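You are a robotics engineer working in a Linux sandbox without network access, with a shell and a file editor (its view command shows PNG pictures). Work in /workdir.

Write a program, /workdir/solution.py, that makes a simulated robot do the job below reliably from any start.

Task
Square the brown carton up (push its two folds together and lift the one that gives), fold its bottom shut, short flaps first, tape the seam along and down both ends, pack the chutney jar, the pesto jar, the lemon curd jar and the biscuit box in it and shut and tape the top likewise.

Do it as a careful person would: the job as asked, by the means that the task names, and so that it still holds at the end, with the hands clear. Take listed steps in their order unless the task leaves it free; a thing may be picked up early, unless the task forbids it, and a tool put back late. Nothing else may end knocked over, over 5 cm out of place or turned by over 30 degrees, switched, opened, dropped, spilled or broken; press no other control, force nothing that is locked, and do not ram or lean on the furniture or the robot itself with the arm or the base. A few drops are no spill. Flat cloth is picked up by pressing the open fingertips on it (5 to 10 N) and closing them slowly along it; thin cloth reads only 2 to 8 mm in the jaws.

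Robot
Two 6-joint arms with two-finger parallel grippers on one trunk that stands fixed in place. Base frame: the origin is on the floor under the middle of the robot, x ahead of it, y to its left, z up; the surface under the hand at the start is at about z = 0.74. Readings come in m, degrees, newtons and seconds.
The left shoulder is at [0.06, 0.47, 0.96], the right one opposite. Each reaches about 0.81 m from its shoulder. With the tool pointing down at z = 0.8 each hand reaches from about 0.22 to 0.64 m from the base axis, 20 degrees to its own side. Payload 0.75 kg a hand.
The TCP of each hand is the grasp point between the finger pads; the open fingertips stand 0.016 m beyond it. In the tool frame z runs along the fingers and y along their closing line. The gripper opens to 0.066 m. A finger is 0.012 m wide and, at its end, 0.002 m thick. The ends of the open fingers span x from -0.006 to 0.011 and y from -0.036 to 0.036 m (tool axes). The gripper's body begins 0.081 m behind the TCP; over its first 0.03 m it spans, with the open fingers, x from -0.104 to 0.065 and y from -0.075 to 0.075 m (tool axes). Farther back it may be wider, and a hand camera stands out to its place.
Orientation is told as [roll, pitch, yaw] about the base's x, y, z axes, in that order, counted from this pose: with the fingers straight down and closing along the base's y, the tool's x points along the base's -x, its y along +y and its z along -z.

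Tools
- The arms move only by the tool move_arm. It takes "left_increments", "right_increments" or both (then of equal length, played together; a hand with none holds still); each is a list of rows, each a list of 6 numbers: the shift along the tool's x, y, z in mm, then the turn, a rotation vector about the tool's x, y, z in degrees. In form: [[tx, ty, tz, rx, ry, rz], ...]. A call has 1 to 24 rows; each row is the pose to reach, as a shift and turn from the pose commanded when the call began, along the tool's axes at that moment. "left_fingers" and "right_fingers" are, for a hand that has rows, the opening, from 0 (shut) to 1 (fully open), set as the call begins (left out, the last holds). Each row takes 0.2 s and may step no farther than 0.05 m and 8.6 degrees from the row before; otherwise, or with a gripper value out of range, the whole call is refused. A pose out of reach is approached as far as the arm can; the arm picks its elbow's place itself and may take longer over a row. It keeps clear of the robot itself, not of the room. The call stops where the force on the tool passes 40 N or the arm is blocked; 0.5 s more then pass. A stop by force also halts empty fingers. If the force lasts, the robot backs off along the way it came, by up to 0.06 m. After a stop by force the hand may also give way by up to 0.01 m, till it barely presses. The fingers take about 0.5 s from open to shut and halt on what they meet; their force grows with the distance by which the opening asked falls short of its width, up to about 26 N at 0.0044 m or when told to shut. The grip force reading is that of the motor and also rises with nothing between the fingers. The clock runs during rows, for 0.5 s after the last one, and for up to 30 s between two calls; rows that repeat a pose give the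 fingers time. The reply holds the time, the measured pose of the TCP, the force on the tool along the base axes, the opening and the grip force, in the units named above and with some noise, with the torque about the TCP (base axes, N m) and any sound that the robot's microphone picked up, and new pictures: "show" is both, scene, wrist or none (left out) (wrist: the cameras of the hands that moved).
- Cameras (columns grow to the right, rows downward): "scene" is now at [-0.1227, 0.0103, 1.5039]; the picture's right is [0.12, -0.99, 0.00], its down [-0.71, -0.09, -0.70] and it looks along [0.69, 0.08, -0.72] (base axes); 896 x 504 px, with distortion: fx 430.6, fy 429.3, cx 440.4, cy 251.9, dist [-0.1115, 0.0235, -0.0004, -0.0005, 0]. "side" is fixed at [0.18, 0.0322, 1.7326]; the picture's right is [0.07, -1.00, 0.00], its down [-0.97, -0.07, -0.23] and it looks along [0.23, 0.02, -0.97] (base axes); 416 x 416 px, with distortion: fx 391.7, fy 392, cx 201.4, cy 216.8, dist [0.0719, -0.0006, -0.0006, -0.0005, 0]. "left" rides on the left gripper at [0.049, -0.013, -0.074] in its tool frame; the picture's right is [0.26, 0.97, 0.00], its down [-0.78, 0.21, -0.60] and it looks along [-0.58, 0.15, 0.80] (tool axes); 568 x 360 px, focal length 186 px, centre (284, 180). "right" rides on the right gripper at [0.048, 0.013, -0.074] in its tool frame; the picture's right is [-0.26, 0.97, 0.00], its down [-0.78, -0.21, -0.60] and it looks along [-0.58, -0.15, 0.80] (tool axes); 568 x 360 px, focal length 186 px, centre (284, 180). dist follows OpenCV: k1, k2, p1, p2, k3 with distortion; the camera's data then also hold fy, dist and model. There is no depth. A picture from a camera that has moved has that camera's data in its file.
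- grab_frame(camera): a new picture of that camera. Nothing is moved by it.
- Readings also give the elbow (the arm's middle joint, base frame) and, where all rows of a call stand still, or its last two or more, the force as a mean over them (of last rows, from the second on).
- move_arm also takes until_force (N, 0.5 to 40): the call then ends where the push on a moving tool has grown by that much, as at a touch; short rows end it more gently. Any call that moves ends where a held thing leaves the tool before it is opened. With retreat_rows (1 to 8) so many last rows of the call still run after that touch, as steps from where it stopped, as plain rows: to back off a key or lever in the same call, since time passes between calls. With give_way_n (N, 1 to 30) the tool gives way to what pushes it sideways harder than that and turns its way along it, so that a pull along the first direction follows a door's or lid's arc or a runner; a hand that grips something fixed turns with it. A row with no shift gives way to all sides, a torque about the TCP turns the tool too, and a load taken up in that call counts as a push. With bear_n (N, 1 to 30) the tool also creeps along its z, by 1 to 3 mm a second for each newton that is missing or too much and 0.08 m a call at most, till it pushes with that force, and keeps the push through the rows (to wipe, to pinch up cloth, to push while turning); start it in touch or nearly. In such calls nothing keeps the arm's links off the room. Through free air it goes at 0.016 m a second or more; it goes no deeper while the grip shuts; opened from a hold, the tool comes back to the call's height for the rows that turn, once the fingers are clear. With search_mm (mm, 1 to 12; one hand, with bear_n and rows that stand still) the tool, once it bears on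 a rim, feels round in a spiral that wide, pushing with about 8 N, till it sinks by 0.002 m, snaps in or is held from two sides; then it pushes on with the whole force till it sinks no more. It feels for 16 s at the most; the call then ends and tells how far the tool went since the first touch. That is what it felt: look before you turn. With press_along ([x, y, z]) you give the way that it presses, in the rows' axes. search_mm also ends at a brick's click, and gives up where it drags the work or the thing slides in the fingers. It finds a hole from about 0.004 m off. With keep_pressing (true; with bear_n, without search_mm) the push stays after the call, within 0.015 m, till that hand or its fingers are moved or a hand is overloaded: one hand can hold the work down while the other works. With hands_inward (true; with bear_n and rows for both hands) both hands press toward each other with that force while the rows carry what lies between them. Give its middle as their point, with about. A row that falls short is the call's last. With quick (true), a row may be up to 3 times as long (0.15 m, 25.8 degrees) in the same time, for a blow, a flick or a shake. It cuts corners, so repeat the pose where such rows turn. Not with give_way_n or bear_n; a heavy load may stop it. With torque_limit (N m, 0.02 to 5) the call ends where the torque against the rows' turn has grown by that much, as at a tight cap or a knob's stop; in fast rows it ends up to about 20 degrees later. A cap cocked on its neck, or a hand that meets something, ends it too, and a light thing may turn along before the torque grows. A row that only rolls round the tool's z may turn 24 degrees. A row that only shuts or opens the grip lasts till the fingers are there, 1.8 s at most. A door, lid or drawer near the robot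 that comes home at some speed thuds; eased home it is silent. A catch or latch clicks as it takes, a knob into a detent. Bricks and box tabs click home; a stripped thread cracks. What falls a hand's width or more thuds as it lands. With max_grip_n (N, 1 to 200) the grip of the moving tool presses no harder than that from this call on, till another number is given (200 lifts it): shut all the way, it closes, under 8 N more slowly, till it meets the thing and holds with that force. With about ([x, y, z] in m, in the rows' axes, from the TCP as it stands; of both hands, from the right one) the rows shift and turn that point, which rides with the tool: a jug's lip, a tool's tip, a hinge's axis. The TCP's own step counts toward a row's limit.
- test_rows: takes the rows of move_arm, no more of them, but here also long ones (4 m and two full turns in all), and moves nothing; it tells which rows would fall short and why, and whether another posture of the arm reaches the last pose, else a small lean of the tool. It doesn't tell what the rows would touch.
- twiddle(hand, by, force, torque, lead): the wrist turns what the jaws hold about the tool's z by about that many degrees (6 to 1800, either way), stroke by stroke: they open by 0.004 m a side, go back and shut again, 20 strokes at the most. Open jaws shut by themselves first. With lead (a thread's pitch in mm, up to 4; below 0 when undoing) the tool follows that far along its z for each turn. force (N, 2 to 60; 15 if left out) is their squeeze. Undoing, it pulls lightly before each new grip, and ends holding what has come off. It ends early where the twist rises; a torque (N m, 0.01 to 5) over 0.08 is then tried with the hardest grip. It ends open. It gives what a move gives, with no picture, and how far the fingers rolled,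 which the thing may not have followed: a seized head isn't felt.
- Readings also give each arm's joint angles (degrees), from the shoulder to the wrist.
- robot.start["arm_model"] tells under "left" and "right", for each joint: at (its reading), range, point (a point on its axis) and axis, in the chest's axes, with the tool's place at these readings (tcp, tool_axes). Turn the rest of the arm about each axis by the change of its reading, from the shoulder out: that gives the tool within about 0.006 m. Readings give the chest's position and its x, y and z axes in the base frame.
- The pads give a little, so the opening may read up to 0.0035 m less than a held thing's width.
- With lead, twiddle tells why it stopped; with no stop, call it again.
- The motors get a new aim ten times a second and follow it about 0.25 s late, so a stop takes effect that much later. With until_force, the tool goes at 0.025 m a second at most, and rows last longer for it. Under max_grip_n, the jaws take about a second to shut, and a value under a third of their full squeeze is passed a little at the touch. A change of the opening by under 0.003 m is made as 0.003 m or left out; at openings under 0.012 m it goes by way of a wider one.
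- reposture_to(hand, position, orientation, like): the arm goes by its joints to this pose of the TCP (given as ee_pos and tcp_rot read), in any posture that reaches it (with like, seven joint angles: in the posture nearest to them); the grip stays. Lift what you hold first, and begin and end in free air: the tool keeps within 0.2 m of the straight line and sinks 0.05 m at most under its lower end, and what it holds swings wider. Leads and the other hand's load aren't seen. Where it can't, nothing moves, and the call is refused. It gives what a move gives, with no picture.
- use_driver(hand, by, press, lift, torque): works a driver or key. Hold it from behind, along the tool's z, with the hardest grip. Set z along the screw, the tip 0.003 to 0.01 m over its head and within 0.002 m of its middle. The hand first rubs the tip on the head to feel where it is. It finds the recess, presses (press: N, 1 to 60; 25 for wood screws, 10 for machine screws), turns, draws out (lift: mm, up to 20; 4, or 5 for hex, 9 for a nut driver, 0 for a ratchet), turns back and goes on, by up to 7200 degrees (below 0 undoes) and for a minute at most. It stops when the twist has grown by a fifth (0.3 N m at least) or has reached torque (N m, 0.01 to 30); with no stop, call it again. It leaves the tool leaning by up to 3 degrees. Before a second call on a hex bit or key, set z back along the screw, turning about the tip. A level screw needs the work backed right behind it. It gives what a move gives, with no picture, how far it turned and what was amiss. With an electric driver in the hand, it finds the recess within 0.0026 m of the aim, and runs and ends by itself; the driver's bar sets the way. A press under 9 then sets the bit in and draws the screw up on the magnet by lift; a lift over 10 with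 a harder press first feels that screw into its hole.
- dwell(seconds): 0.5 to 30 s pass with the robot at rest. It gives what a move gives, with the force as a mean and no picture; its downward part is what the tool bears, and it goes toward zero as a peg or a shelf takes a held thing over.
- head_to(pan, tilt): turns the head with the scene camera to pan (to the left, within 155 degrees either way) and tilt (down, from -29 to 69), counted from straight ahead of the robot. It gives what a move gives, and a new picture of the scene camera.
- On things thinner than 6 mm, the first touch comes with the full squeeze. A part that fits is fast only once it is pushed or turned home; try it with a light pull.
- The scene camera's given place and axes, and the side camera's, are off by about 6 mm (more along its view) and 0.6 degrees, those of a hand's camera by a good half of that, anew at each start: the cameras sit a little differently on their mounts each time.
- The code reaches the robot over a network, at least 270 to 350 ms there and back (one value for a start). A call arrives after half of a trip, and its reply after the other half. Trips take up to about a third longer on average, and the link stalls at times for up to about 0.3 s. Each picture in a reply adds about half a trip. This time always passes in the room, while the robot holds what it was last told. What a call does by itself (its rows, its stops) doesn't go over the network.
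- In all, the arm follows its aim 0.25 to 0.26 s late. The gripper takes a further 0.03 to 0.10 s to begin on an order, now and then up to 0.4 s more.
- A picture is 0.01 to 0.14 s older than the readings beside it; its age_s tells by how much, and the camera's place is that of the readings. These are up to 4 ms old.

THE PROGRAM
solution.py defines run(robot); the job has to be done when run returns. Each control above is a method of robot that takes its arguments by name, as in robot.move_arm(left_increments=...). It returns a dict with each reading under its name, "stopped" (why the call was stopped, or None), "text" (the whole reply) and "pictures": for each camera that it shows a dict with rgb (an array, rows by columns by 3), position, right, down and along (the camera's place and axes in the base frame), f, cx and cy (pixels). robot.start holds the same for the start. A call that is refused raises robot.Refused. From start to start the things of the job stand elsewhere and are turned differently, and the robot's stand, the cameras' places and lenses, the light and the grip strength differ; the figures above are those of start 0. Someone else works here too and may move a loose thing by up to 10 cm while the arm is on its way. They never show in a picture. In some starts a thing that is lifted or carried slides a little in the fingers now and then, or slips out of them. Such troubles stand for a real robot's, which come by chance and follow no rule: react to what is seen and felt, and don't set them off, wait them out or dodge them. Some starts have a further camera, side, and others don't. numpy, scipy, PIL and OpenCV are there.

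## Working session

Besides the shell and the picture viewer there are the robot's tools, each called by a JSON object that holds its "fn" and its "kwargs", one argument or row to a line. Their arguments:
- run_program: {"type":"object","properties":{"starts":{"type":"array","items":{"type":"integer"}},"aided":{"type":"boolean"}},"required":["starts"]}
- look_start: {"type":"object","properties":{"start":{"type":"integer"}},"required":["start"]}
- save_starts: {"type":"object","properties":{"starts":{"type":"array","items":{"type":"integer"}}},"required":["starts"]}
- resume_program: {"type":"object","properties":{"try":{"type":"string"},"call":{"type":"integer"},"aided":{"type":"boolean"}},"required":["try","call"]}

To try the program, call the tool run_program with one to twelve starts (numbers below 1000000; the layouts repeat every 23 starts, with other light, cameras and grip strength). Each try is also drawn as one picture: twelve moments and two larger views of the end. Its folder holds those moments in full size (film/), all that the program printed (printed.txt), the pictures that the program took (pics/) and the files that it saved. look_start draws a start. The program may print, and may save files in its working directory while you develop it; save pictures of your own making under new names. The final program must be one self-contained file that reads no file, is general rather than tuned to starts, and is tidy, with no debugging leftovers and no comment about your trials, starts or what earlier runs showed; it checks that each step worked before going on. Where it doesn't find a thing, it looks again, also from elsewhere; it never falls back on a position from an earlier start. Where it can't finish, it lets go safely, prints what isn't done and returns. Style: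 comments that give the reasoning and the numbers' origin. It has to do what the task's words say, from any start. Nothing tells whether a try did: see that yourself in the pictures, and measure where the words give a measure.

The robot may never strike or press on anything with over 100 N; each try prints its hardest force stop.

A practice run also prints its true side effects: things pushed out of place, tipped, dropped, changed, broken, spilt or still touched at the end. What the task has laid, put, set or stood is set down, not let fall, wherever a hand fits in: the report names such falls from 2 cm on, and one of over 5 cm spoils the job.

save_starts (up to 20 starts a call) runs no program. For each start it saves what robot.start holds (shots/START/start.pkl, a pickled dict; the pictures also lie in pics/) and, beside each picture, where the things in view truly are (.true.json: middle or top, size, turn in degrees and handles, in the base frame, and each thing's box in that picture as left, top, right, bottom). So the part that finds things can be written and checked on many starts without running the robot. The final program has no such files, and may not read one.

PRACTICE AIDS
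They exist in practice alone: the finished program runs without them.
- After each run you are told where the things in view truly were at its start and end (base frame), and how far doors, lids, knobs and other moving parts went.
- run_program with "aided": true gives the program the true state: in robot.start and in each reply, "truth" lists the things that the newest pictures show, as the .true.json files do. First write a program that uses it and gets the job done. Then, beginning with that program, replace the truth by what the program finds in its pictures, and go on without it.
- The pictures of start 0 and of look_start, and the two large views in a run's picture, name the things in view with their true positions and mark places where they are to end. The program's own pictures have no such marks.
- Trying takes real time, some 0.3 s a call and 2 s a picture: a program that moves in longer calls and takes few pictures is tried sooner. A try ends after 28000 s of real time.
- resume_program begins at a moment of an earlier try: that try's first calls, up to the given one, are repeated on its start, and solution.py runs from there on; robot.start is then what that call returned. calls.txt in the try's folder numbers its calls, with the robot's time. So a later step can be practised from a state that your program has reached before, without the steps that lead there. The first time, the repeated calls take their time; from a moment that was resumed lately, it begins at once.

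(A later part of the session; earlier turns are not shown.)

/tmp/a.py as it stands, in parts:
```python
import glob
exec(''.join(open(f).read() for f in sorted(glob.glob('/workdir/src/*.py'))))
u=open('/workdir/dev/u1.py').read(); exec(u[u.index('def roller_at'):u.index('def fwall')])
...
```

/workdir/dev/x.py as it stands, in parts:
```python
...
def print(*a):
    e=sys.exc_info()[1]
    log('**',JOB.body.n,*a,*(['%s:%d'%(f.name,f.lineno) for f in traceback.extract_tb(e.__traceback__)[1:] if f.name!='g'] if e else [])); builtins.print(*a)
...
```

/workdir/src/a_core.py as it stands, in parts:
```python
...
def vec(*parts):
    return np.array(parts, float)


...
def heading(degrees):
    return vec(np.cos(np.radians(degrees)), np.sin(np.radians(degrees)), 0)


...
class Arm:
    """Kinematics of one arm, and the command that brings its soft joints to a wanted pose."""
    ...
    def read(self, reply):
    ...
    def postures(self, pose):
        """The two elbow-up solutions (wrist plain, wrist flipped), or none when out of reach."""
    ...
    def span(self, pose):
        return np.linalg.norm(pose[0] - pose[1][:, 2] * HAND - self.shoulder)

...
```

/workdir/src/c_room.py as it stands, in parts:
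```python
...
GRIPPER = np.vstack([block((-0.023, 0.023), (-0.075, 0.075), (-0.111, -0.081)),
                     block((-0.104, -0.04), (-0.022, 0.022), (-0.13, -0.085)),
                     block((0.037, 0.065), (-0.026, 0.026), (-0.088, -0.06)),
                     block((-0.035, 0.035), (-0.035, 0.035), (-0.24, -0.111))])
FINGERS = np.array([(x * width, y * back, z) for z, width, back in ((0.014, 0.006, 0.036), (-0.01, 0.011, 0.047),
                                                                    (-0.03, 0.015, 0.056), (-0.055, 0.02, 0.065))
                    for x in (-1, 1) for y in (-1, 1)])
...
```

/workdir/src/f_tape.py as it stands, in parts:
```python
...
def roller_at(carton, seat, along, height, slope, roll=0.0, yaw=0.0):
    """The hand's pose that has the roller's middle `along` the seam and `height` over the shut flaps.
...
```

```bash
cd /workdir && ./TT 111_start48 285 345 | cut -c1-130; grep -n "seat\|gun" runs/111_start48/log.txt | head
```

```text
287 18 F(-10 1 -7) g21.7 lz 69  r(446 -217 969) lag 
288 18 F(-4 1 -6) g21.7 lz 4  r(458 -260 931) lag 
290 51 F(-8 -2 -4) g21.7 lz 4 C 375 -80 158 T(-151 1 -44) R(-144 2 -45) G(-145 -0 -40) p120 
292 52 F(17 2 -4) g21.7 lz 7 C 375 -80 158 T(-139 2 -49) R(-132 2 -48) G(-132 -0 -40) p120 
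294 52 F(13 1 -6) g21.7 lz 3 C 375 -80 158 T(-139 1 -43) R(-131 1 -43) G(-132 -0 -40) p120 
296 55 F(17 2 -5) g21.7 lz 2 C 375 -80 158 T(-134 2 -41) R(-128 1 -42) G(-128 -0 -40) p120 
298 57 F(18 0 -4) g22.1 lz 2 C 375 -80 158 T(-115 0 -47) R(-104 -0 -43) G(-112 -0 -40) p119 
300 55 F(-13 -2 -4) g22.1 lz -1 C 375 -80 158 T(-142 3 -43) R(-130 2 -39) G(-128 -0 -40) p118 
302 57 F(17 0 -4) g22.9 lz 3 C 375 -80 158 T(-115 -1 -52) R(-95 -2 -41) G(-112 -0 -40) p117 r
304 55 F(-14 -1 -6) g21.9 lz 2 C 375 -80 158 T(-138 9 -29) R(-130 3 -25) G(-128 -0 -23) p119 
306 57 F(13 1 -6) g22.3 lz 4 C 374 -80 158 T(-116 4 -34) R(-102 -1 -26) G(-113 -1 -23) p118 
308 55 F(-14 -1 -5) g22.1 lz 2 C 375 -80 158 T(-140 9 -31) R(-129 2 -25) G(-128 -0 -23) p118 
310 57 F(18 -0 -5) g22.6 lz 5 C 374 -80 158 T(-115 5 -37) R(-98 -0 -26) G(-113 -1 -23) p117 r
312 55 F(-13 -1 -7) g21.7 lz 3 C 375 -80 158 T(-138 14 -13) R(-129 3 -6) G(-128 -0 -3) p119 
314 57 F(18 0 -2) g22.3 lz 6 C 374 -80 158 T(-116 6 -19) R(-103 -2 -9) G(-113 -1 -3) p118 
316 55 F(-13 -2 -6) g22.1 lz 3 C 375 -80 158 T(-139 13 -14) R(-129 4 -6) G(-128 -0 -3) p119 
318 57 F(18 0 -3) g22.5 lz 6 C 374 -80 158 T(-116 6 -20) R(-100 -3 -8) G(-113 -1 -3) p117 r
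320 60 F(-13 -2 -6) g21.9 lz 3 C 374 -80 158 T(-134 15 -14) R(-126 3 -6) G(-126 -1 -3) p119 
322 61 F(4 1 -6) g21.7 lz 27 C 374 -80 158 T(-114 15 1) R(-106 2 5) G(-93 -1 22) p98 
324 61 F(-0 -2 -8) g21.7 lz 4 C 375 -80 158 T(-98 12 17) R(-89 -0 18) G(-92 -0 22) p84 
326 63 F(9 4 5) g21.7 lz -2 C 375 -80 158 T(-104 18 9) R(-98 2 10) G(-90 -0 8) p83 
328 64 F(4 -3 -3) g27.8 lz 10 C 374 -81 158 T(-113 37 -13) R(-49 13 -8) G(-5 -2 7) p79 
330 21 F(0 1 -2) g27.8 lz 1  r(468 -110 1094) la snapthud
333 27 F(6 4 3) g27.8 lz -0  r(300 -269 1066) la 
35:== take_gun call 272 t 466
36:#284 gun hi 45 45 44 tool(2 -3 1) seat 49.1 -10.8 gap 21.7
39:#289 seat 49.0 dz 0 112 112 112 tool(-4 6 0) seat 48.8 -10.7
54:== take_gun' call 378 t 626
55:** 386 While shutting and taping the bottom: the tape gun is nowhere to be seen. seal:1823 take_gun:2294 take_gun:1662 seek_gun:925 seek:913
65:== take_gun'' call 435 t 717
66:** 443 While shutting and taping the bottom: the tape gun is nowhere to be seen. seal:1823 take_gun:2294 take_gun:1662 seek_gun:925 seek:913
76:== take_gun''' call 492 t 807
77:** 500 While shutting and taping the bottom: the tape gun is nowhere to be seen. seal:1823 take_gun:2294 take_gun:1662 seek_gun:925 seek:913
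```

```bash
cd /workdir && ./TT 111_start53 271 345 | cut -c1-130; echo; ./TT 111_start53 637 760 | cut -c1-130; grep -n "seat\|gun\|tape #" runs/111_start53/log.txt | head -20
```

```text
273 18 F(-8 1 -6) g21.7 lz 73  r(442 -211 967) lag 
274 18 F(-9 1 -7) g21.7 lz 3  r(445 -247 932) lag 
276 51 F(-14 -2 -6) g21.7 lz 6 C 374 -66 153 T(-150 5 -44) R(-143 5 -46) G(-145 0 -40) p122 
278 52 F(16 2 -4) g21.7 lz 8 C 374 -66 153 T(-138 1 -46) R(-131 3 -48) G(-132 0 -40) p122 
280 52 F(2 -0 -9) g21.7 lz 2 C 374 -66 153 T(-139 -0 -40) R(-131 1 -42) G(-132 0 -40) p121 
282 55 F(17 3 -4) g21.7 lz 1 C 374 -66 153 T(-134 -0 -39) R(-128 2 -42) G(-128 0 -40) p122 
284 57 F(19 1 -3) g21.7 lz 1 C 374 -66 153 T(-115 1 -41) R(-106 1 -41) G(-112 0 -40) p121 r
286 55 F(-14 -3 -6) g21.7 lz -0 C 374 -66 153 T(-137 3 -22) R(-129 3 -23) G(-128 0 -23) p121 
288 57 F(19 2 -2) g21.7 lz 3 C 374 -66 153 T(-116 -1 -28) R(-105 1 -27) G(-112 0 -23) p120 r
290 55 F(-13 -2 -6) g21.7 lz 2 C 374 -66 153 T(-140 4 -6) R(-130 4 -5) G(-128 0 -3) p120 
292 57 F(19 1 -1) g21.7 lz 4 C 374 -66 153 T(-116 -0 -8) R(-104 0 -7) G(-112 0 -3) p120 r
294 60 F(-11 -2 -7) g22.0 lz 1 C 374 -66 153 T(-137 2 -5) R(-127 3 -4) G(-125 0 -3) p120 
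296 61 F(12 5 -1) g21.7 lz 22 C 374 -66 153 T(-110 -2 12) R(-103 -0 10) G(-92 0 22) p99 
298 61 F(-6 -6 -10) g21.7 lz 1 C 374 -66 153 T(-97 1 24) R(-89 2 21) G(-92 0 22) p84 
300 63 F(8 6 8) g21.7 lz -2 C 375 -66 153 T(-95 2 13) R(-89 3 10) G(-89 1 8) p84 r
302 64 F(1 -0 6) g21.7 lz -0 C 374 -66 153 T(-9 0 14) R(-5 0 9) G(-5 0 8) p102 rr
314 76 F(5 6 8) g21.7 lz -36 C 375 -64 153 T(35 1 14) R(34 3 9) G(95 2 8) p81 rrr
316 76 F(-0 -8 0) g21.7 lz -17 C 375 -65 153 T(65 -0 13) R(67 1 10) G(95 1 8) p56 rr
318 76 F(2 -9 -0) g21.7 lz 1 C 375 -65 153 T(89 -1 12) R(90 1 9) G(95 1 8) p46 r
320 77 F(2 -11 -6) g21.7 lz 6 C 375 -65 153 T(137 3 0) R(137 4 -1) G(130 1 10) p35 
322 78 F(4 -13 -4) g21.7 lz 6 C 375 -65 153 T(139 2 -9) R(138 3 -10) G(135 1 0) p17 
324 83 F(-8 16 -6) g21.7 lz 7 C 375 -65 153 T(117 1 -15) R(114 3 -11) G(111 1 -2) p18 r
326 83 F(-5 5 -1) g21.7 lz 3 C 375 -65 153 T(117 3 -18) R(113 2 -13) G(111 1 -7) p18 
328 83 F(-5 3 -1) g21.7 lz 4 C 375 -66 153 T(117 3 -24) R(113 1 -19) G(112 0 -12) p18 r
330 83 F(-5 4 -1) g21.7 lz 4 C 375 -66 153 T(118 0 -29) R(113 1 -24) G(112 0 -17) p18 
332 83 F(-6 4 -1) g21.7 lz 5 C 375 -66 153 T(116 3 -32) R(113 1 -29) G(112 0 -22) p18 
334 83 F(-4 -3 -1) g21.7 lz 5 C 376 -66 153 T(117 0 -37) R(113 1 -34) G(112 -0 -27) p18 
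336 83 F(-5 4 -2) g21.7 lz 5 C 376 -66 153 T(118 0 -46) R(113 2 -39) G(112 -0 -32) p18 
338 86 F(-5 13 -7) g21.7 lz 7 C 376 -66 153 T(117 1 -51) R(113 3 -48) G(114 -0 -40) p22 
340 87 F(-2 14 -5) g22.0 lz 10 C 376 -66 154 T(123 -1 -49) R(115 2 -49) G(117 -1 -40) p57 snap
342 87 F(-3 14 -5) g22.0 lz 7 C 376 -66 154 T(123 -1 -48) R(116 2 -47) G(117 -1 -40) p59 
344 88 F(-0 -4 -7) g22.0 lz 2 C 375 -66 154 T(158 -2 57) R(150 -0 57) G(146 -2 60) p64 

639 18 F(-4 -1 -4) g21.7 lz 42  r(436 -192 926) lag 
640 18 F(-9 -0 -5) g21.7 lz 4  r(442 -215 855) lag 
642 51 F(-13 -3 -4) g21.7 lz 6 C 360 -37 158 T(-151 5 -49) R(-144 3 -47) G(-145 1 -40) p121 
644 52 F(16 4 -6) g21.7 lz 8 C 360 -37 158 T(-135 7 -49) R(-131 4 -48) G(-132 0 -40) p122 
646 52 F(13 3 -8) g21.7 lz 2 C 360 -37 158 T(-138 2 -45) R(-133 1 -43) G(-132 0 -40) p121 
648 55 F(17 4 -7) g21.7 lz 2 C 360 -37 158 T(-135 2 -44) R(-129 1 -42) G(-128 0 -40) p121 
650 57 F(18 2 -6) g21.7 lz 2 C 360 -37 158 T(-115 3 -45) R(-109 0 -43) G(-112 0 -40) p121 r
652 55 F(-10 -3 -4) g21.7 lz -0 C 360 -38 158 T(-137 2 -26) R(-130 2 -23) G(-128 -0 -23) p121 
654 57 F(18 1 -6) g21.7 lz 3 C 360 -38 158 T(-116 3 -32) R(-107 -0 -28) G(-112 -1 -23) p120 r
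656 55 F(-13 -4 -5) g21.7 lz 2 C 360 -38 158 T(-139 4 -9) R(-130 1 -5) G(-128 -0 -3) p120 
658 57 F(20 1 -5) g22.0 lz 4 C 360 -38 158 T(-117 1 -14) R(-106 -1 -9) G(-112 -1 -3) p119 r
660 60 F(-9 -2 -4) g22.0 lz 3 C 360 -38 158 T(-137 2 -12) R(-126 2 -6) G(-125 -0 -3) p120 
662 61 F(12 6 -3) g21.7 lz 22 C 360 -38 158 T(-110 0 8) R(-103 0 9) G(-92 -1 22) p98 
664 61 F(1 1 -10) g21.7 lz 5 C 360 -38 158 T(-96 1 17) R(-89 1 17) G(-92 -1 22) p84 
666 63 F(7 5 7) g21.7 lz -6 C 360 -38 158 T(-95 2 12) R(-91 -1 14) G(-90 -1 8) p84 r
668 64 F(-1 -2 8) g21.7 lz -4 C 360 -38 158 T(-7 1 14) R(-5 -2 12) G(-5 -1 8) p102 r
682 76 F(5 6 7) g21.7 lz -40 C 360 -38 158 T(35 -1 14) R(33 -4 13) G(95 -1 8) p81 rr
684 76 F(1 -2 4) g21.7 lz -19 C 360 -38 158 T(61 -1 12) R(65 -4 12) G(95 -1 8) p55 rr
686 76 F(1 -8 3) g21.7 lz -0 C 360 -38 158 T(83 1 12) R(87 -1 12) G(95 -1 8) p45 r
688 77 F(3 -10 -3) g21.7 lz 7 C 360 -38 158 T(134 4 -4) R(135 2 -0) G(130 -1 10) p35 r
690 78 F(4 -12 -2) g21.7 lz 5 C 360 -38 158 T(137 4 -12) R(138 1 -9) G(135 -1 0) p18 
692 83 F(-8 11 -9) g21.7 lz 6 C 360 -38 158 T(118 3 -18) R(117 1 -12) G(111 -1 -2) p18 r
694 83 F(-6 3 -2) g21.7 lz 5 C 360 -38 158 T(118 3 -22) R(117 1 -16) G(111 -1 -7) p18 r
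696 83 F(-6 3 -0) g21.7 lz 5 C 360 -38 158 T(117 2 -27) R(117 1 -21) G(111 -1 -12) p18 
698 83 F(-6 3 -1) g21.7 lz 5 C 360 -38 158 T(118 4 -34) R(117 1 -27) G(111 -1 -17) p19 
700 83 F(-7 3 -1) g21.7 lz 5 C 360 -38 158 T(118 3 -39) R(116 1 -32) G(111 -1 -22) p19 
702 83 F(-5 -4 -1) g21.7 lz 7 C 360 -38 158 T(118 3 -46) R(116 2 -38) G(111 -1 -27) p19 r
704 86 F(-8 14 -8) g21.7 lz 7 C 360 -38 158 T(118 2 -50) R(116 1 -43) G(113 -1 -35) p23 
706 87 F(-6 14 -8) g22.0 lz 12 C 360 -38 158 T(122 3 -50) R(118 3 -46) G(115 -1 -35) p57 snaprsnap
708 87 F(-6 11 -8) g22.0 lz 9 C 360 -38 158 T(123 2 -50) R(118 3 -45) G(115 -1 -35) p59 
710 88 F(-1 2 -9) g22.0 lz 7 C 360 -38 158 T(154 2 49) R(147 0 53) G(145 -1 60) p64 
712 89 F(0 4 -3) g22.0 lz 4 C 360 -38 158 T(153 202 102) R(149 200 105) G(146 199 110) p63 
718 89 F(-5 -5 -7) g21.7 lz -56  r(398 -131 879) lag 
719 89 F(-8 -1 -6) g21.7 lz -7  r(626 -438 868) lag 
720 89 F(-7 1 -7) g21.7 lz 3  r(626 -550 855) lag 
721 91 F(2 -1 2) g21.7 lz 1  r(434 -512 751) lag 
722 92 F(2 -0 1) g65.7 lz 3  r(432 -512 749) lag 
723 94 F(-0 -0 -4) g65.7 lz 3  r(433 -513 899) lag 
724 95 F(1 1 -4) g65.7 lz 30  r(339 -296 1036) la 
725 95 F(1 0 -4) g65.7 lz 1  r(299 -270 1065) la 
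728 11 F(-10 -9 -1) g65.7 lz 1  r(528 -158 889) lag 
730 13 F(5 3 2) g65.7 lz 2  r(298 -269 1064) la 
35:== take_gun call 256 t 434
36:#270 gun hi 46 44 44 tool(2 3 -5) seat 50.6 -10.6 gap 21.7
39:#275 seat 51.6 dz -9 3 112 112 tool(-4 4 -10) seat 49.9 -10.0
53:  tape #361 (29 19 15 15 16 21 30 40 46 50)
54:  tape #361 (81 74)
55:  tape #363 (25 23)
87:== take_gun' call 624 t 1115
88:#636 gun phi 44 44 43 tool(5 1 1) seat 49.3 -10.7 gap 21.7
91:#641 seat 50.1 dz -4 113 112 112 tool(-1 4 -4) seat 49.0 -9.9
107:  tape #727 (29 18 16 15 19 23 31 39 45 52)
108:  tape #727 (69 65)
109:  tape #729 (24 25)
```

```bash
cd /workdir && cat /tmp/a.py | head -30; cat > /tmp/b.py <<'E'
exec(''.join(open('/workdir/src/'+f).read() for f in sorted(__import__('os').listdir('/workdir/src'))))
R=Arm('right')
for name,(x,y,yaw,z) in dict(b48=(.375,-.08,158,.919),far=(.39,-.03,162,.919),top=(.36,-.037,158,.845),topfar=(.37,-.03,162,.845)).items():
    class C: along=heading(yaw); side=np.cross(Z,along); lid=vec(x,y,z)
    print(name)
    for roll in (0,-14,-20,-25,-30,-35,-45):
        o=''
        for slope in (115,120,125,130,135,140):
            p=roller_at(C,49,-.128,-.003,slope,roll,0); p2=roller_at(C,49,-.128,-.045,slope,roll,0)
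            q=R.postures(p); pts=p2[0]+np.vstack([GRIPPER,FINGERS])@p2[1].T
            o+='  %d: %.3f q5 %3.0f z%3.0f'%(slope,R.span(p),q[0][4] if q else 0,(pts[:,2].min()-.74)*1000)
        print('%4d'%roll,o)
E
python3 /tmp/b.py; for r in 111_start*; do :; done; grep -h "lay_tape.* T " runs/111_start*/log.txt | cut -c1-120
```

```text
import glob
exec(''.join(open(f).read() for f in sorted(glob.glob('/workdir/src/*.py'))))
u=open('/workdir/dev/u1.py').read(); exec(u[u.index('def roller_at'):u.index('def fwall')])
R=Arm('right')
def sp(p): return np.linalg.norm(p[0]-p[1][:,2]*HAND-R.shoulder)*1000
for M,shut,yaw in (((.355,-.07),0,160),((.385,-.04),0,160),((.40,-.066),0,160),((.405,-.04),0,157),((.34,-.055),1,160),((.365,-.03),1,160),((.375,-.03),1,157)):
    C=standing(vec(*M,0),heading(yaw),shut)
    print(M,shut)
    for sl in (115,121):
        o=[]
        for roll in (-12,-16,-20,-25,-30):
            ps=[roller_at(C,50,al,h,sl,roll,-4) for al,h in ((-.135,-.043),(-.135,.02))]
            q=R.postures(ps[1])
            o.append('%d: %.0f %.0f %s'%(roll,*map(sp,ps),'q5 %.0f rm %.0f'%(q[0][4],room(q[0])) if q else '-'))
        print('  ',sl,' | '.join(o))
    print('   top',[(al,sl,round(sp(roller_at(C,50,al,h,sl)))) for al,h,sl in ((-.17,.06,105),(-.09,.022,100),(-.09,.022,88),(-.09,.022,80),(-.005,.008,100),(-.005,.008,90),(.03,.008,85))])
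b48
   0   115: 0.635 q5   0 z275  120: 0.647 q5   0 z262  125: 0.659 q5   0 z248  130: 0.669 q5   0 z233  135: 0.679 q5   0 z218  140: 0.688 q5   0 z202
 -14   115: 0.582 q5  84 z271  120: 0.599 q5  90 z259  125: 0.615 q5   0 z245  130: 0.630 q5   0 z231  135: 0.645 q5   0 z215  140: 0.658 q5   0 z194
 -20   115: 0.561 q5  81 z258  120: 0.580 q5  86 z246  125: 0.598 q5  92 z233  130: 0.615 q5   0 z219  135: 0.632 q5   0 z204  140: 0.648 q5   0 z186
 -25   115: 0.545 q5  80 z247  120: 0.565 q5  85 z235  125: 0.585 q5  90 z223  130: 0.604 q5  95 z209  135: 0.622 q5   0 z195  140: 0.640 q5   0 z178
 -30   115: 0.530 q5  80 z234  120: 0.552 q5  85 z223  125: 0.573 q5  89 z211  130: 0.593 q5  94 z198  135: 0.613 q5   0 z184  140: 0.633 q5   0 z170
 -35   115: 0.516 q5  82 z221  120: 0.540 q5  86 z211  125: 0.562 q5  90 z199  130: 0.585 q5  94 z187  135: 0.606 q5   0 z174  140: 0.627 q5   0 z160
 -45   115: 0.495 q5  87 z193  120: 0.521 q5  90 z184  125: 0.547 q5  94 z173  130: 0.572 q5  97 z162  135: 0.596 q5 100 z150  140: 0.619 q5   0 z137
far
   0   115: 0.681 q5   0 z275  120: 0.694 q5   0 z262  125: 0.706 q5   0 z248  130: 0.717 q5   0 z233  135: 0.727 q5   0 z218  140: 0.736 q5   0 z202
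 -14   115: 0.628 q5   0 z271  120: 0.645 q5   0 z259  125: 0.661 q5   0 z245  130: 0.677 q5   0 z231  135: 0.692 q5   0 z215  140: 0.706 q5   0 z194
 -20   115: 0.607 q5   0 z258  120: 0.625 q5   0 z246  125: 0.644 q5   0 z233  130: 0.661 q5   0 z219  135: 0.678 q5   0 z204  140: 0.695 q5   0 z186
 -25   115: 0.590 q5  82 z247  120: 0.611 q5   0 z235  125: 0.630 q5   0 z223  130: 0.650 q5   0 z209  135: 0.669 q5   0 z195  140: 0.686 q5   0 z178
 -30   115: 0.575 q5  80 z234  120: 0.597 q5  86 z223  125: 0.619 q5   0 z211  130: 0.640 q5   0 z198  135: 0.660 q5   0 z184  140: 0.679 q5   0 z170
 -35   115: 0.561 q5  81 z221  120: 0.585 q5  85 z211  125: 0.608 q5   0 z199  130: 0.631 q5   0 z187  135: 0.652 q5   0 z174  140: 0.673 q5   0 z160
 -45   115: 0.539 q5  84 z193  120: 0.566 q5  88 z184  125: 0.592 q5  91 z173  130: 0.617 q5   0 z162  135: 0.642 q5   0 z150  140: 0.665 q5   0 z137
top
   0   115: 0.608 q5   0 z201  120: 0.621 q5   0 z188  125: 0.634 q5   0 z174  130: 0.647 q5   0 z159  135: 0.659 q5   0 z144  140: 0.670 q5   0 z128
 -14   115: 0.553 q5  72 z197  120: 0.571 q5  78 z185  125: 0.589 q5  83 z171  130: 0.607 q5   0 z157  135: 0.624 q5   0 z141  140: 0.641 q5   0 z120
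 -20   115: 0.532 q5  71 z184  120: 0.553 q5  76 z172  125: 0.573 q5  81 z159  130: 0.593 q5  87 z145  135: 0.612 q5   0 z130  140: 0.631 q5   0 z112
 -25   115: 0.516 q5  71 z173  120: 0.539 q5  77 z161  125: 0.561 q5  81 z149  130: 0.582 q5  86 z135  135: 0.603 q5  92 z121  140: 0.624 q5   0 z104
 -30   115: 0.502 q5  73 z160  120: 0.526 q5  78 z149  125: 0.550 q5  82 z137  130: 0.573 q5  87 z124  135: 0.596 q5  92 z110  140: 0.618 q5   0 z 96
 -35   115: 0.490 q5  76 z147  120: 0.516 q5  80 z137  125: 0.541 q5  84 z125  130: 0.566 q5  89 z113  135: 0.591 q5  92 z100  140: 0.614 q5   0 z 86
 -45   115: 0.474 q5  83 z119  120: 0.502 q5  86 z110  125: 0.530 q5  90 z 99  130: 0.557 q5  93 z 88  135: 0.584 q5  96 z 76  140: 0.610 q5   0 z 63
topfar
   0   115: 0.638 q5   0 z201  120: 0.653 q5   0 z188  125: 0.667 q5   0 z174  130: 0.680 q5   0 z159  135: 0.693 q5   0 z144  140: 0.705 q5   0 z128
 -14   115: 0.587 q5  79 z197  120: 0.606 q5   0 z185  125: 0.625 q5   0 z171  130: 0.643 q5   0 z157  135: 0.660 q5   0 z141  140: 0.677 q5   0 z120
 -20   115: 0.567 q5  76 z184  120: 0.588 q5  82 z172  125: 0.609 q5   0 z159  130: 0.629 q5   0 z145  135: 0.649 q5   0 z130  140: 0.668 q5   0 z112
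 -25   115: 0.552 q5  76 z173  120: 0.575 q5  81 z161  125: 0.598 q5  87 z149  130: 0.619 q5   0 z135  135: 0.641 q5   0 z121  140: 0.661 q5   0 z104
 -30   115: 0.539 q5  76 z160  120: 0.564 q5  81 z149  125: 0.588 q5  86 z137  130: 0.611 q5   0 z124  135: 0.634 q5   0 z110  140: 0.656 q5   0 z 96
 -35   115: 0.528 q5  78 z147  120: 0.554 q5  83 z137  125: 0.579 q5  87 z125  130: 0.604 q5  92 z113  135: 0.629 q5   0 z100  140: 0.652 q5   0 z 86
 -45   115: 0.512 q5  84 z119  120: 0.541 q5  88 z110  125: 0.569 q5  91 z 99  130: 0.596 q5  95 z 88  135: 0.623 q5   0 z 76  140: 0.648 q5   0 z 63
#277 lay_tape:1737 sh(99) T (348 -83 866) yaw 153 tilt 0 c87 u(90 90 90 90) l(1 -1 5 0) | d(4 -3 -5) r(0 0 -1) c0 u(0 -5
#286 lay_tape:1737 sh(91) T (375 -79 866) yaw 158 tilt 0 c87 u(90 90 90 90) | d(-1 -3 -3) r(0 0 -0) c0 u(0 -3 -1 1)
#304 lay_tape:1737 sh(98) T (358 -86 866) yaw 158 tilt 0 c87 u(90 90 90 90) | d(6 -3 -3) r(0 1 -0) c-0 u(0 -3 -1 2)
#645 lay_tape:1737 sh(84) T (337 -55 792) yaw 158 tilt 0 c92 u(90 90 90 90) | d(7 -3 -4) r(-0 0 0) c-0 u(0 -3 0 -0)
#269 lay_tape:1737 sh(90) T (372 -53 866) yaw 154 tilt 0 c87 u(90 90 90 90) | d(-0 -6 -3) r(-0 0 -1) c-0 u(0 -4 -0 1)
#636 lay_tape:1737 sh(82) T (361 -37 792) yaw 157 tilt 0 c93 u(90 90 90 90) | d(0 -6 -4) r(-0 0 -0) c-0 u(0 -4 0 -0)
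#719 lay_tape:1737 sh(80) T (362 -38 792) yaw 158 tilt 0 c93 u(90 90 90 90) | d(0 -6 -5) r(-0 0 -1) c-0 u(0 -4 0 -0)
#802 lay_tape:1737 sh(81) T (364 -39 792) yaw 158 tilt 0 c92 u(90 90 90 90) | d(-0 -6 -5) r(-0 0 -1) c-0 u(0 -4 0 -0)
#272 lay_tape:1737 sh(97) T (374 -66 866) yaw 153 tilt 0 c87 u(90 90 90 90) | d(1 3 -3) r(-0 0 -0) c-0 u(0 -4 -0 1)
#638 lay_tape:1737 sh(90) T (359 -37 792) yaw 157 tilt 0 c92 u(90 90 90 90) | d(1 2 -5) r(-0 0 0) c0 u(0 -4 1 -0)
#363 lay_tape:1737 sh(71 61 95) x3 T (386 -135 866) yaw 163 tilt 0 c89 u(90 90 90 90) l(-1 -0 5 2) | d(5 -2 -7) r(-0 0 0
#287 lay_tape:1737 sh(84) T (369 -84 866) yaw 159 tilt 0 c87 u(90 90 90 90) | d(3 -6 -4) r(-0 0 0) c-0 u(0 -2 -1 2)
#370 lay_tape:1737 sh(76) T (367 -89 866) yaw 159 tilt 0 c88 u(90 90 90 90) l(1 -1 4 -2) | d(6 -6 -5) r(1 1 -0) c-0 u(0 
#714 lay_tape:1737 sh(84) T (349 -53 792) yaw 158 tilt 0 c92 u(90 90 90 90) | d(2 -7 -4) r(-0 0 0) c-0 u(0 -3 0 -0)
```

```bash
cd /workdir && python3 dev/pic.py 111_start48:283 111_start53:269,275 111_start48:289 && ls runs/111_start48/pics | sed -n '1,400p' | grep -n right | tail -8
```

```text
(1530, 810)
207:470_right.json
208:470_right.png
225:523_right.json
226:523_right.png
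227:525_right.json
228:525_right.png
229:527_right.json
230:527_right.png
```

View /workdir/v/m.png

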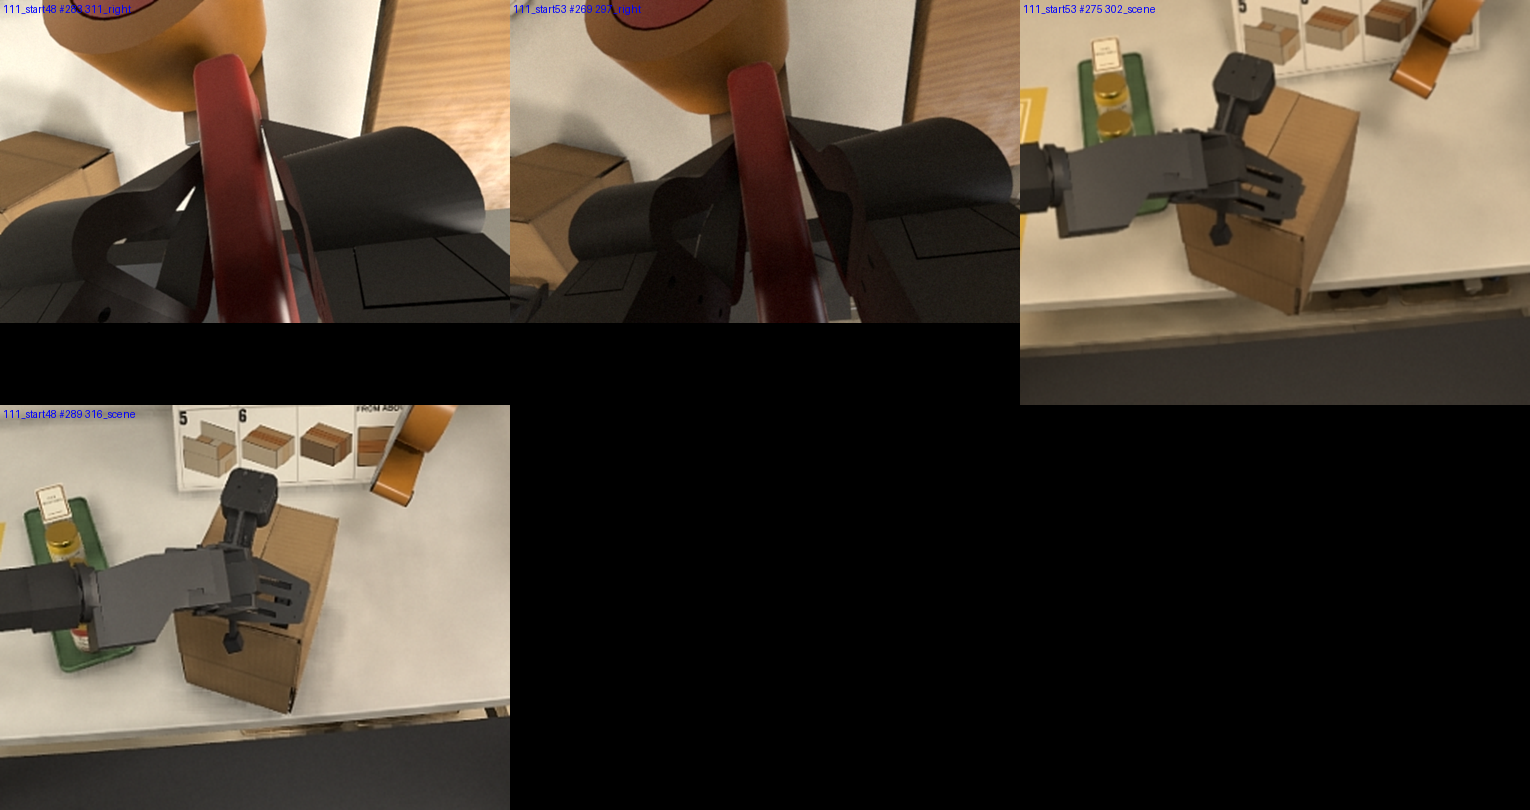

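```bash
cd /workdir && S='s/ C [0-9]+ -?[0-9]+ [0-9]+//; s/F\([^)]*\) //; s/ lz -?[0-9]+//'; echo 67; ./TT 111_start67 293 335 | sed -E "$S" | grep -v " 55 "| cut -c1-100; echo 67b;  ./TT 111_start67 376 412 | sed -E "$S" | grep -v " 55 "| cut -c1-100; echo 52; ./TT 111_start52 275 315 | sed -E "$S" | grep -v " 55 "| cut -c1-100; echo 62; ./TT 111_start62 368 415 | sed -E "$S" | grep -v " 55 "| cut -c1-100;  echo 47; ./TT 111_start47 283 320 | sed -E "$S" | grep -v " 55 "| cut -c1-100
```

```text
67
293 52 g21.7 T(-136 4 -50) R(-132 3 -49) G(-132 -0 -40) p118 
295 52 g21.7 T(-137 3 -44) R(-130 1 -42) G(-132 -0 -40) p117 
299 57 g21.8 T(-115 2 -47) R(-104 0 -42) G(-112 -0 -40) p116 
303 57 g22.3 T(-115 -0 -52) R(-99 -1 -42) G(-112 -0 -40) p115 r
307 57 g21.8 T(-115 5 -35) R(-103 -0 -27) G(-112 -0 -23) p116 r
311 57 g22.0 T(-115 5 -18) R(-102 -0 -10) G(-112 -0 -3) p115 
315 57 g22.3 T(-116 6 -21) R(-99 1 -9) G(-112 -0 -3) p114 
319 57 g22.5 T(-115 9 -23) R(-97 1 -8) G(-112 -0 -3) p114 
321 60 g21.8 T(-138 14 -16) R(-129 5 -7) G(-125 -0 -3) p116 
323 61 g21.8 T(-113 10 4) R(-105 -1 9) G(-92 -0 22) p95 
325 61 g21.7 T(-96 12 16) R(-90 1 19) G(-92 -0 22) p84 r
327 63 g21.7 T(-96 11 14) R(-93 -1 17) G(-90 -0 8) p84 
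329 64 g22.1 T(3 21 15) R(-5 -1 11) G(-5 -0 8) p105 snap
331 17 g21.7  r(313 -261 1011) la 
335 89 g21.7  r(566 -250 925) lag 
67b
376 52 g21.7 T(-143 6 -52) R(-133 6 -49) G(-132 0 -40) p118 
378 52 g21.7 T(-141 1 -43) R(-132 1 -42) G(-132 0 -40) p118 
382 57 g21.8 T(-116 -2 -47) R(-101 -2 -41) G(-112 0 -40) p117 r
386 57 g21.8 T(-115 -3 -31) R(-101 -3 -26) G(-112 0 -23) p116 r
390 57 g21.8 T(-114 -1 -12) R(-101 -2 -7) G(-112 0 -3) p117 r
392 60 g21.8 T(-139 5 -9) R(-126 3 -4) G(-125 0 -3) p116 
394 61 g21.8 T(-114 0 8) R(-104 -0 10) G(-92 0 22) p96 
396 61 g21.7 T(-97 3 18) R(-90 1 19) G(-92 0 22) p85 
398 63 g21.7 T(-99 3 13) R(-91 0 15) G(-90 0 8) p84 r
400 64 g21.7 T(-13 3 14) R(-6 1 9) G(-5 0 8) p102 rr
52
275 52 g21.6 T(-134 3 -50) R(-134 5 -49) G(-132 2 -40) p121 
277 52 g21.6 T(-134 3 -45) R(-133 2 -44) G(-132 2 -40) p121 
281 57 g21.9 T(-116 2 -49) R(-110 3 -44) G(-112 2 -40) p120 r
285 57 g21.9 T(-115 2 -34) R(-108 2 -26) G(-112 2 -23) p119 r
289 57 g21.9 T(-115 1 -15) R(-107 2 -7) G(-112 2 -3) p118 r
291 60 g21.9 T(-131 1 -8) R(-125 3 -2) G(-125 2 -3) p120 
293 61 g21.9 T(-112 4 2) R(-107 5 6) G(-92 1 22) p97 
295 61 g21.6 T(-94 4 17) R(-91 4 20) G(-92 1 22) p84 
297 63 g21.6 T(-93 2 14) R(-93 -0 16) G(-90 1 8) p85 r
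299 64 g21.6 T(-1 3 15) R(-7 -1 14) G(-5 0 8) p103 r
311 76 g21.9 T(34 1 13) R(31 -1 15) G(95 -1 8) p81 rr
313 76 g21.9 T(60 1 11) R(64 -1 13) G(95 0 8) p55 r
315 76 g21.9 T(82 4 12) R(88 0 11) G(95 0 8) p45 r
62
369 52 g21.6 T(-139 6 -53) R(-130 3 -48) G(-132 -0 -40) p114 
371 52 g21.6 T(-142 2 -43) R(-133 -0 -39) G(-132 -0 -40) p113 
375 57 g21.8 T(-115 -1 -48) R(-104 -3 -41) G(-112 -0 -40) p113 
379 57 g22.1 T(-114 0 -52) R(-98 -3 -42) G(-112 -0 -40) p112 
383 57 g22.4 T(-114 4 -56) R(-96 -2 -43) G(-112 -0 -40) p111 
387 57 g21.8 T(-115 10 -40) R(-103 -2 -28) G(-112 -0 -23) p112 
391 57 g22.1 T(-114 9 -44) R(-99 -2 -28) G(-112 -1 -24) p111 r
395 57 g21.8 T(-115 12 -23) R(-103 -3 -10) G(-112 -0 -3) p112 
399 57 g22.1 T(-114 12 -26) R(-99 -2 -11) G(-112 -1 -4) p111 r
401 60 g21.8 T(-134 20 -19) R(-126 4 -6) G(-125 -0 -3) p112 
403 61 g21.6 T(-113 19 3) R(-104 1 10) G(-92 -0 22) p93 
405 61 g21.6 T(-98 18 15) R(-90 0 20) G(-92 -0 22) p84 
407 63 g21.8 T(-113 25 1) R(-103 9 6) G(-90 -0 8) p82 
409 64 g26.3 T(-113 17 -19) R(-60 3 -6) G(-14 -12 4) p81 
411 17 g21.6  r(381 -341 997) lag snap
415 89 g21.6  r(515 -260 948) lag 
47
284 52 g21.8 T(-137 1 -42) R(-131 4 -44) G(-132 2 -40) p121 
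288 57 g21.8 T(-115 2 -43) R(-107 3 -40) G(-112 2 -40) p120 r
292 57 g21.8 T(-115 1 -29) R(-105 1 -27) G(-112 2 -23) p120 r
296 57 g21.8 T(-116 -1 -12) R(-105 1 -7) G(-112 2 -3) p119 r
298 60 g21.8 T(-139 2 -8) R(-127 5 -4) G(-125 2 -3) p118 
300 61 g21.8 T(-112 2 6) R(-101 3 8) G(-92 1 22) p97 
302 61 g21.8 T(-99 -1 22) R(-91 2 22) G(-92 1 22) p83 
304 63 g21.8 T(-99 2 13) R(-93 2 13) G(-90 1 8) p83 r
306 64 g21.8 T(-7 -2 14) R(-6 -2 12) G(-5 0 8) p101 r
318 76 g21.8 T(38 4 14) R(33 3 14) G(95 5 8) p81 rrr
320 76 g21.8 T(60 5 13) R(65 5 13) G(96 6 8) p53 r
```

```bash
cd /workdir && S='s/ C [0-9]+ -?[0-9]+ [0-9]+//'; ./TT 111_start52 635 665 | sed -E "$S" | cut -c1-110; grep -n "STOPPED\|\*\*" runs/111_start52/log.txt | cut -c1-220; cat src/g_turn.py
```

```text
637 18 F(12 -1 -4) g21.6 lz 41  r(436 -205 918) lag 
638 18 F(12 0 -5) g21.6 lz 7  r(444 -223 853) lag 
640 51 F(-14 -3 -5) g21.6 lz 5 T(-149 1 -47) R(-146 1 -45) G(-144 2 -40) p121 
642 52 F(33 7 -12) g21.6 lz 32 T(-129 7 -73) R(-127 8 -69) G(-131 1 -40) p123 
644 52 F(-11 -3 -4) g21.6 lz 43 T(-127 11 -82) R(-123 12 -80) G(-131 1 -40) p123 
646 17 F(-10 -2 -3) g21.6 lz 105  r(455 -120 752) lag 
647 17 F(12 -2 -5) g21.6 lz -6  r(388 -282 847) lag 
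652 89 F(2 -1 -8) g21.6 lz 10  r(558 -268 882) lag 
653 89 F(1 -0 -7) g21.6 lz -10  r(720 -499 863) lag 
655 91 F(1 1 5) g21.9 lz -0  r(529 -525 752) lag 
656 92 F(-1 0 2) g65.9 lz 3  r(527 -525 750) lag 
657 94 F(1 0 -4) g65.9 lz 3  r(528 -526 899) lag 
658 95 F(8 3 -1) g65.9 lz 78  r(448 -360 988) lag 
659 95 F(5 4 2) g65.9 lz 6  r(310 -275 1059) la 
660 95 F(6 4 2) g65.9 lz 1  r(298 -271 1064) la 
71:** 502 While packing: a thing is no longer where it was. pack:2096 pack_next:2087 take_thing:1998
94:STOPPED 644 stopped in row 1 (right hand): the force on the tool passed its limit at 40 N (the readings are from after the lay_tape:1752
95:** 645 While shutting and taping the top: stopped in row 1 (right hand): the force on the tool passed its limit at 40 N. seal:1823 lay_tape:1752 place:336 settle:331 send:320
97:STOPPED 646 stopped in row 4 (right hand): the force on the tool passed its limit at 40 N (the readings are from after the let_go:2117
112:STOPPED 727 stopped in row 1 (right hand): the force on the tool passed its limit at 40 N (the readings are from after the lay_tape:1752
113:** 728 While shutting and taping the top: stopped in row 1 (right hand): the force on the tool passed its limit at 40 N. seal:1823 lay_tape:1752 place:336 settle:331 send:320
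115:STOPPED 729 stopped in row 4 (right hand): the force on the tool passed its limit at 40 N (the readings are from after the let_go:2117
131:** 849 While shutting and taping the top: the tape does not take. seal:1823 lay_tape:1766
140:STOPPED 894 stopped in row 2 (right hand): the force on the tool passed its limit at 40 N (the readings are from after the fold_right_flap:1577
141:** 894 While shutting and taping the top: stopped in row 2 (right hand): the force on the tool passed its limit at 40 N. seal:1823 fold_flaps:1621 fold_right_flap:1577 push_flap:1522 move:294 send:320
143:** 900 NOT DONE shutting and taping the top


# ----------------------------------------------------------------------------
# Turning the carton upright and opening its top for the hand.
# ----------------------------------------------------------------------------
def turn_over(job):
    """Squeeze the long walls and turn the carton half round between the hands.

    The right hand's open fingertips stand square on their wall and grip it; the left one's shut, slanting tips
    slide on theirs and are only the pivot.
    """
    body = job.body
    left, right = body.arms
    level, lifted = TABLE + 0.103, TABLE + 0.172  # by its centre of gravity; high enough for its corners to swing
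    landed = TABLE + FLAP + HEIGHT + BOARD - (level - TABLE)

    def hands(place, yaw, roll, height, gap=0.0):
        # The right hand begins and ends rolled by 45 degrees, and its wrist is raised a little, or it would
        # meet the table.  The left one leans far enough to clear the carton, but keeps its camera above the jars.
        a, s = heading(yaw), heading(yaw + 90)
        middle, half = flat(place) + Z * height, WIDTH / 2 + BOARD + gap
        back = turn(s, -45 - roll) @ a
        return {right: tips_at(middle + s * half, tool_axes(-s - back * back[2] * 0.17, back)),
                left: tips_at(middle - s * half, leaning(s, np.interp(height, (level, lifted), (44, 58))))}

    def squeeze(yaw, force):
        return {left: heading(yaw + 90) * force, right: heading(yaw + 90) * -force}

    if job.carton.lower.min() > 45:
        return
    for _ in range(3):
        start = job.locate(TAPED).centre, bearing(job.carton.along) % 360
        body.travel(hands(*start, 0, 0.97, 0.05), fingers={left: 0, right: 1})
        body.place(hands(*start, 0, level, 0.02))
        if np.linalg.norm(job.locate(TAPED).centre - start[0]) < 0.006:
            break
        body.move(hands(*start, 0, 0.97, 0.05))
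    body.move(hands(*start, 0, level), step=0.006)
    body.move({}, push=squeeze(start[1], 7), rest=2)
    job.aloft = body.arms
    body.move(hands(*start, 0, level + 0.028), step=0.01)
    end = job.free_place(0.08, 0.38, -0.07, 0.02), 170
    body.move(hands(*end, 0, lifted), push=squeeze(end[1], 7), step=0.01, swing=4)
    for roll in (45, 90, 135, 180):
        body.move(hands(*end, roll, lifted), step=0.01)
    body.move(hands(*end, 180, landed + 0.02), step=0.01, swing=4)
    body.move(hands(*end, 180, landed), step=0.006)
    job.aloft = ()
    body.move(hands(*end, 180, landed + 0.002, 0.02), push=squeeze(end[1], 0), step=0.008)
    body.move(hands(*end, 180, 0.97, 0.05))
    body.travel({left: PARKED, right: PARKED})
    job.locate(STANDING, guess=standing(end[0], heading(end[1]), shut=True))


def spread_flaps(job):
    """Carry the carton by its long flaps to where it is packed, and bend all four flaps out by 55 degrees.

    They come back to about 27, which lets the hand in.  Opposite flaps are bent together, or the carton would rise.
    """
    body = job.body
    left, right = body.arms

    def long_hold(arm, carton, angle=None):
        side, tilt, offset = (LEFT, 10, 0.025) if arm is left else (RIGHT, -15, -0.01)
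        return nip(carton, side, carton.upper[side] if angle is None else angle, carton.along, tilt, offset)

    def short_hold(arm, carton, angle=None):
        side, back, tilt, offset = (NEAR, -carton.side, 10, 0) if arm is left else (FAR, carton.side, 19, 0.01)
        return nip(carton, side, carton.upper[side] if angle is None else angle, back, tilt, offset)

    def bend(hold, stages):
        body.move({arm: [hold(arm, *stage) for stage in stages] for arm in body.arms}, step=0.01, swing=4)

    carton = take_flaps(job, {arm: functools.partial(long_hold, arm) for arm in (right, left)})
    goal = standing(job.free_place(0.06, 0.34, -0.055, 0.015), ALONG, shut=True)
    raised = changes(height=0.008)
    job.aloft = body.arms
    bend(long_hold, [(carton.changed(raised), -10), (goal.changed(raised), -15), (goal, -35), (goal, -56), (goal, -28)])
    job.aloft = ()
    leave_flaps(body, left, right)
    body.move({arm: arm.shifted(Z * 0.03) for arm in body.arms})
    body.travel({left: PARKED})
    job.locate(STANDING, guess=goal.but(upper=(0, 0, -26, -26)))
    carton = take_flaps(job, {arm: functools.partial(short_hold, arm) for arm in (right, left)})
    bend(short_hold, [(carton, angle) for angle in (-15, -30, -42, -54, -40, -28)])
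    leave_flaps(body, left, right)
    body.travel({left: PARKED, right: PARKED})
    if job.locate(STANDING, guess=carton.but(upper=-26)).upper.max() > -15:
        raise Failed("the top flaps do not stay spread")
```

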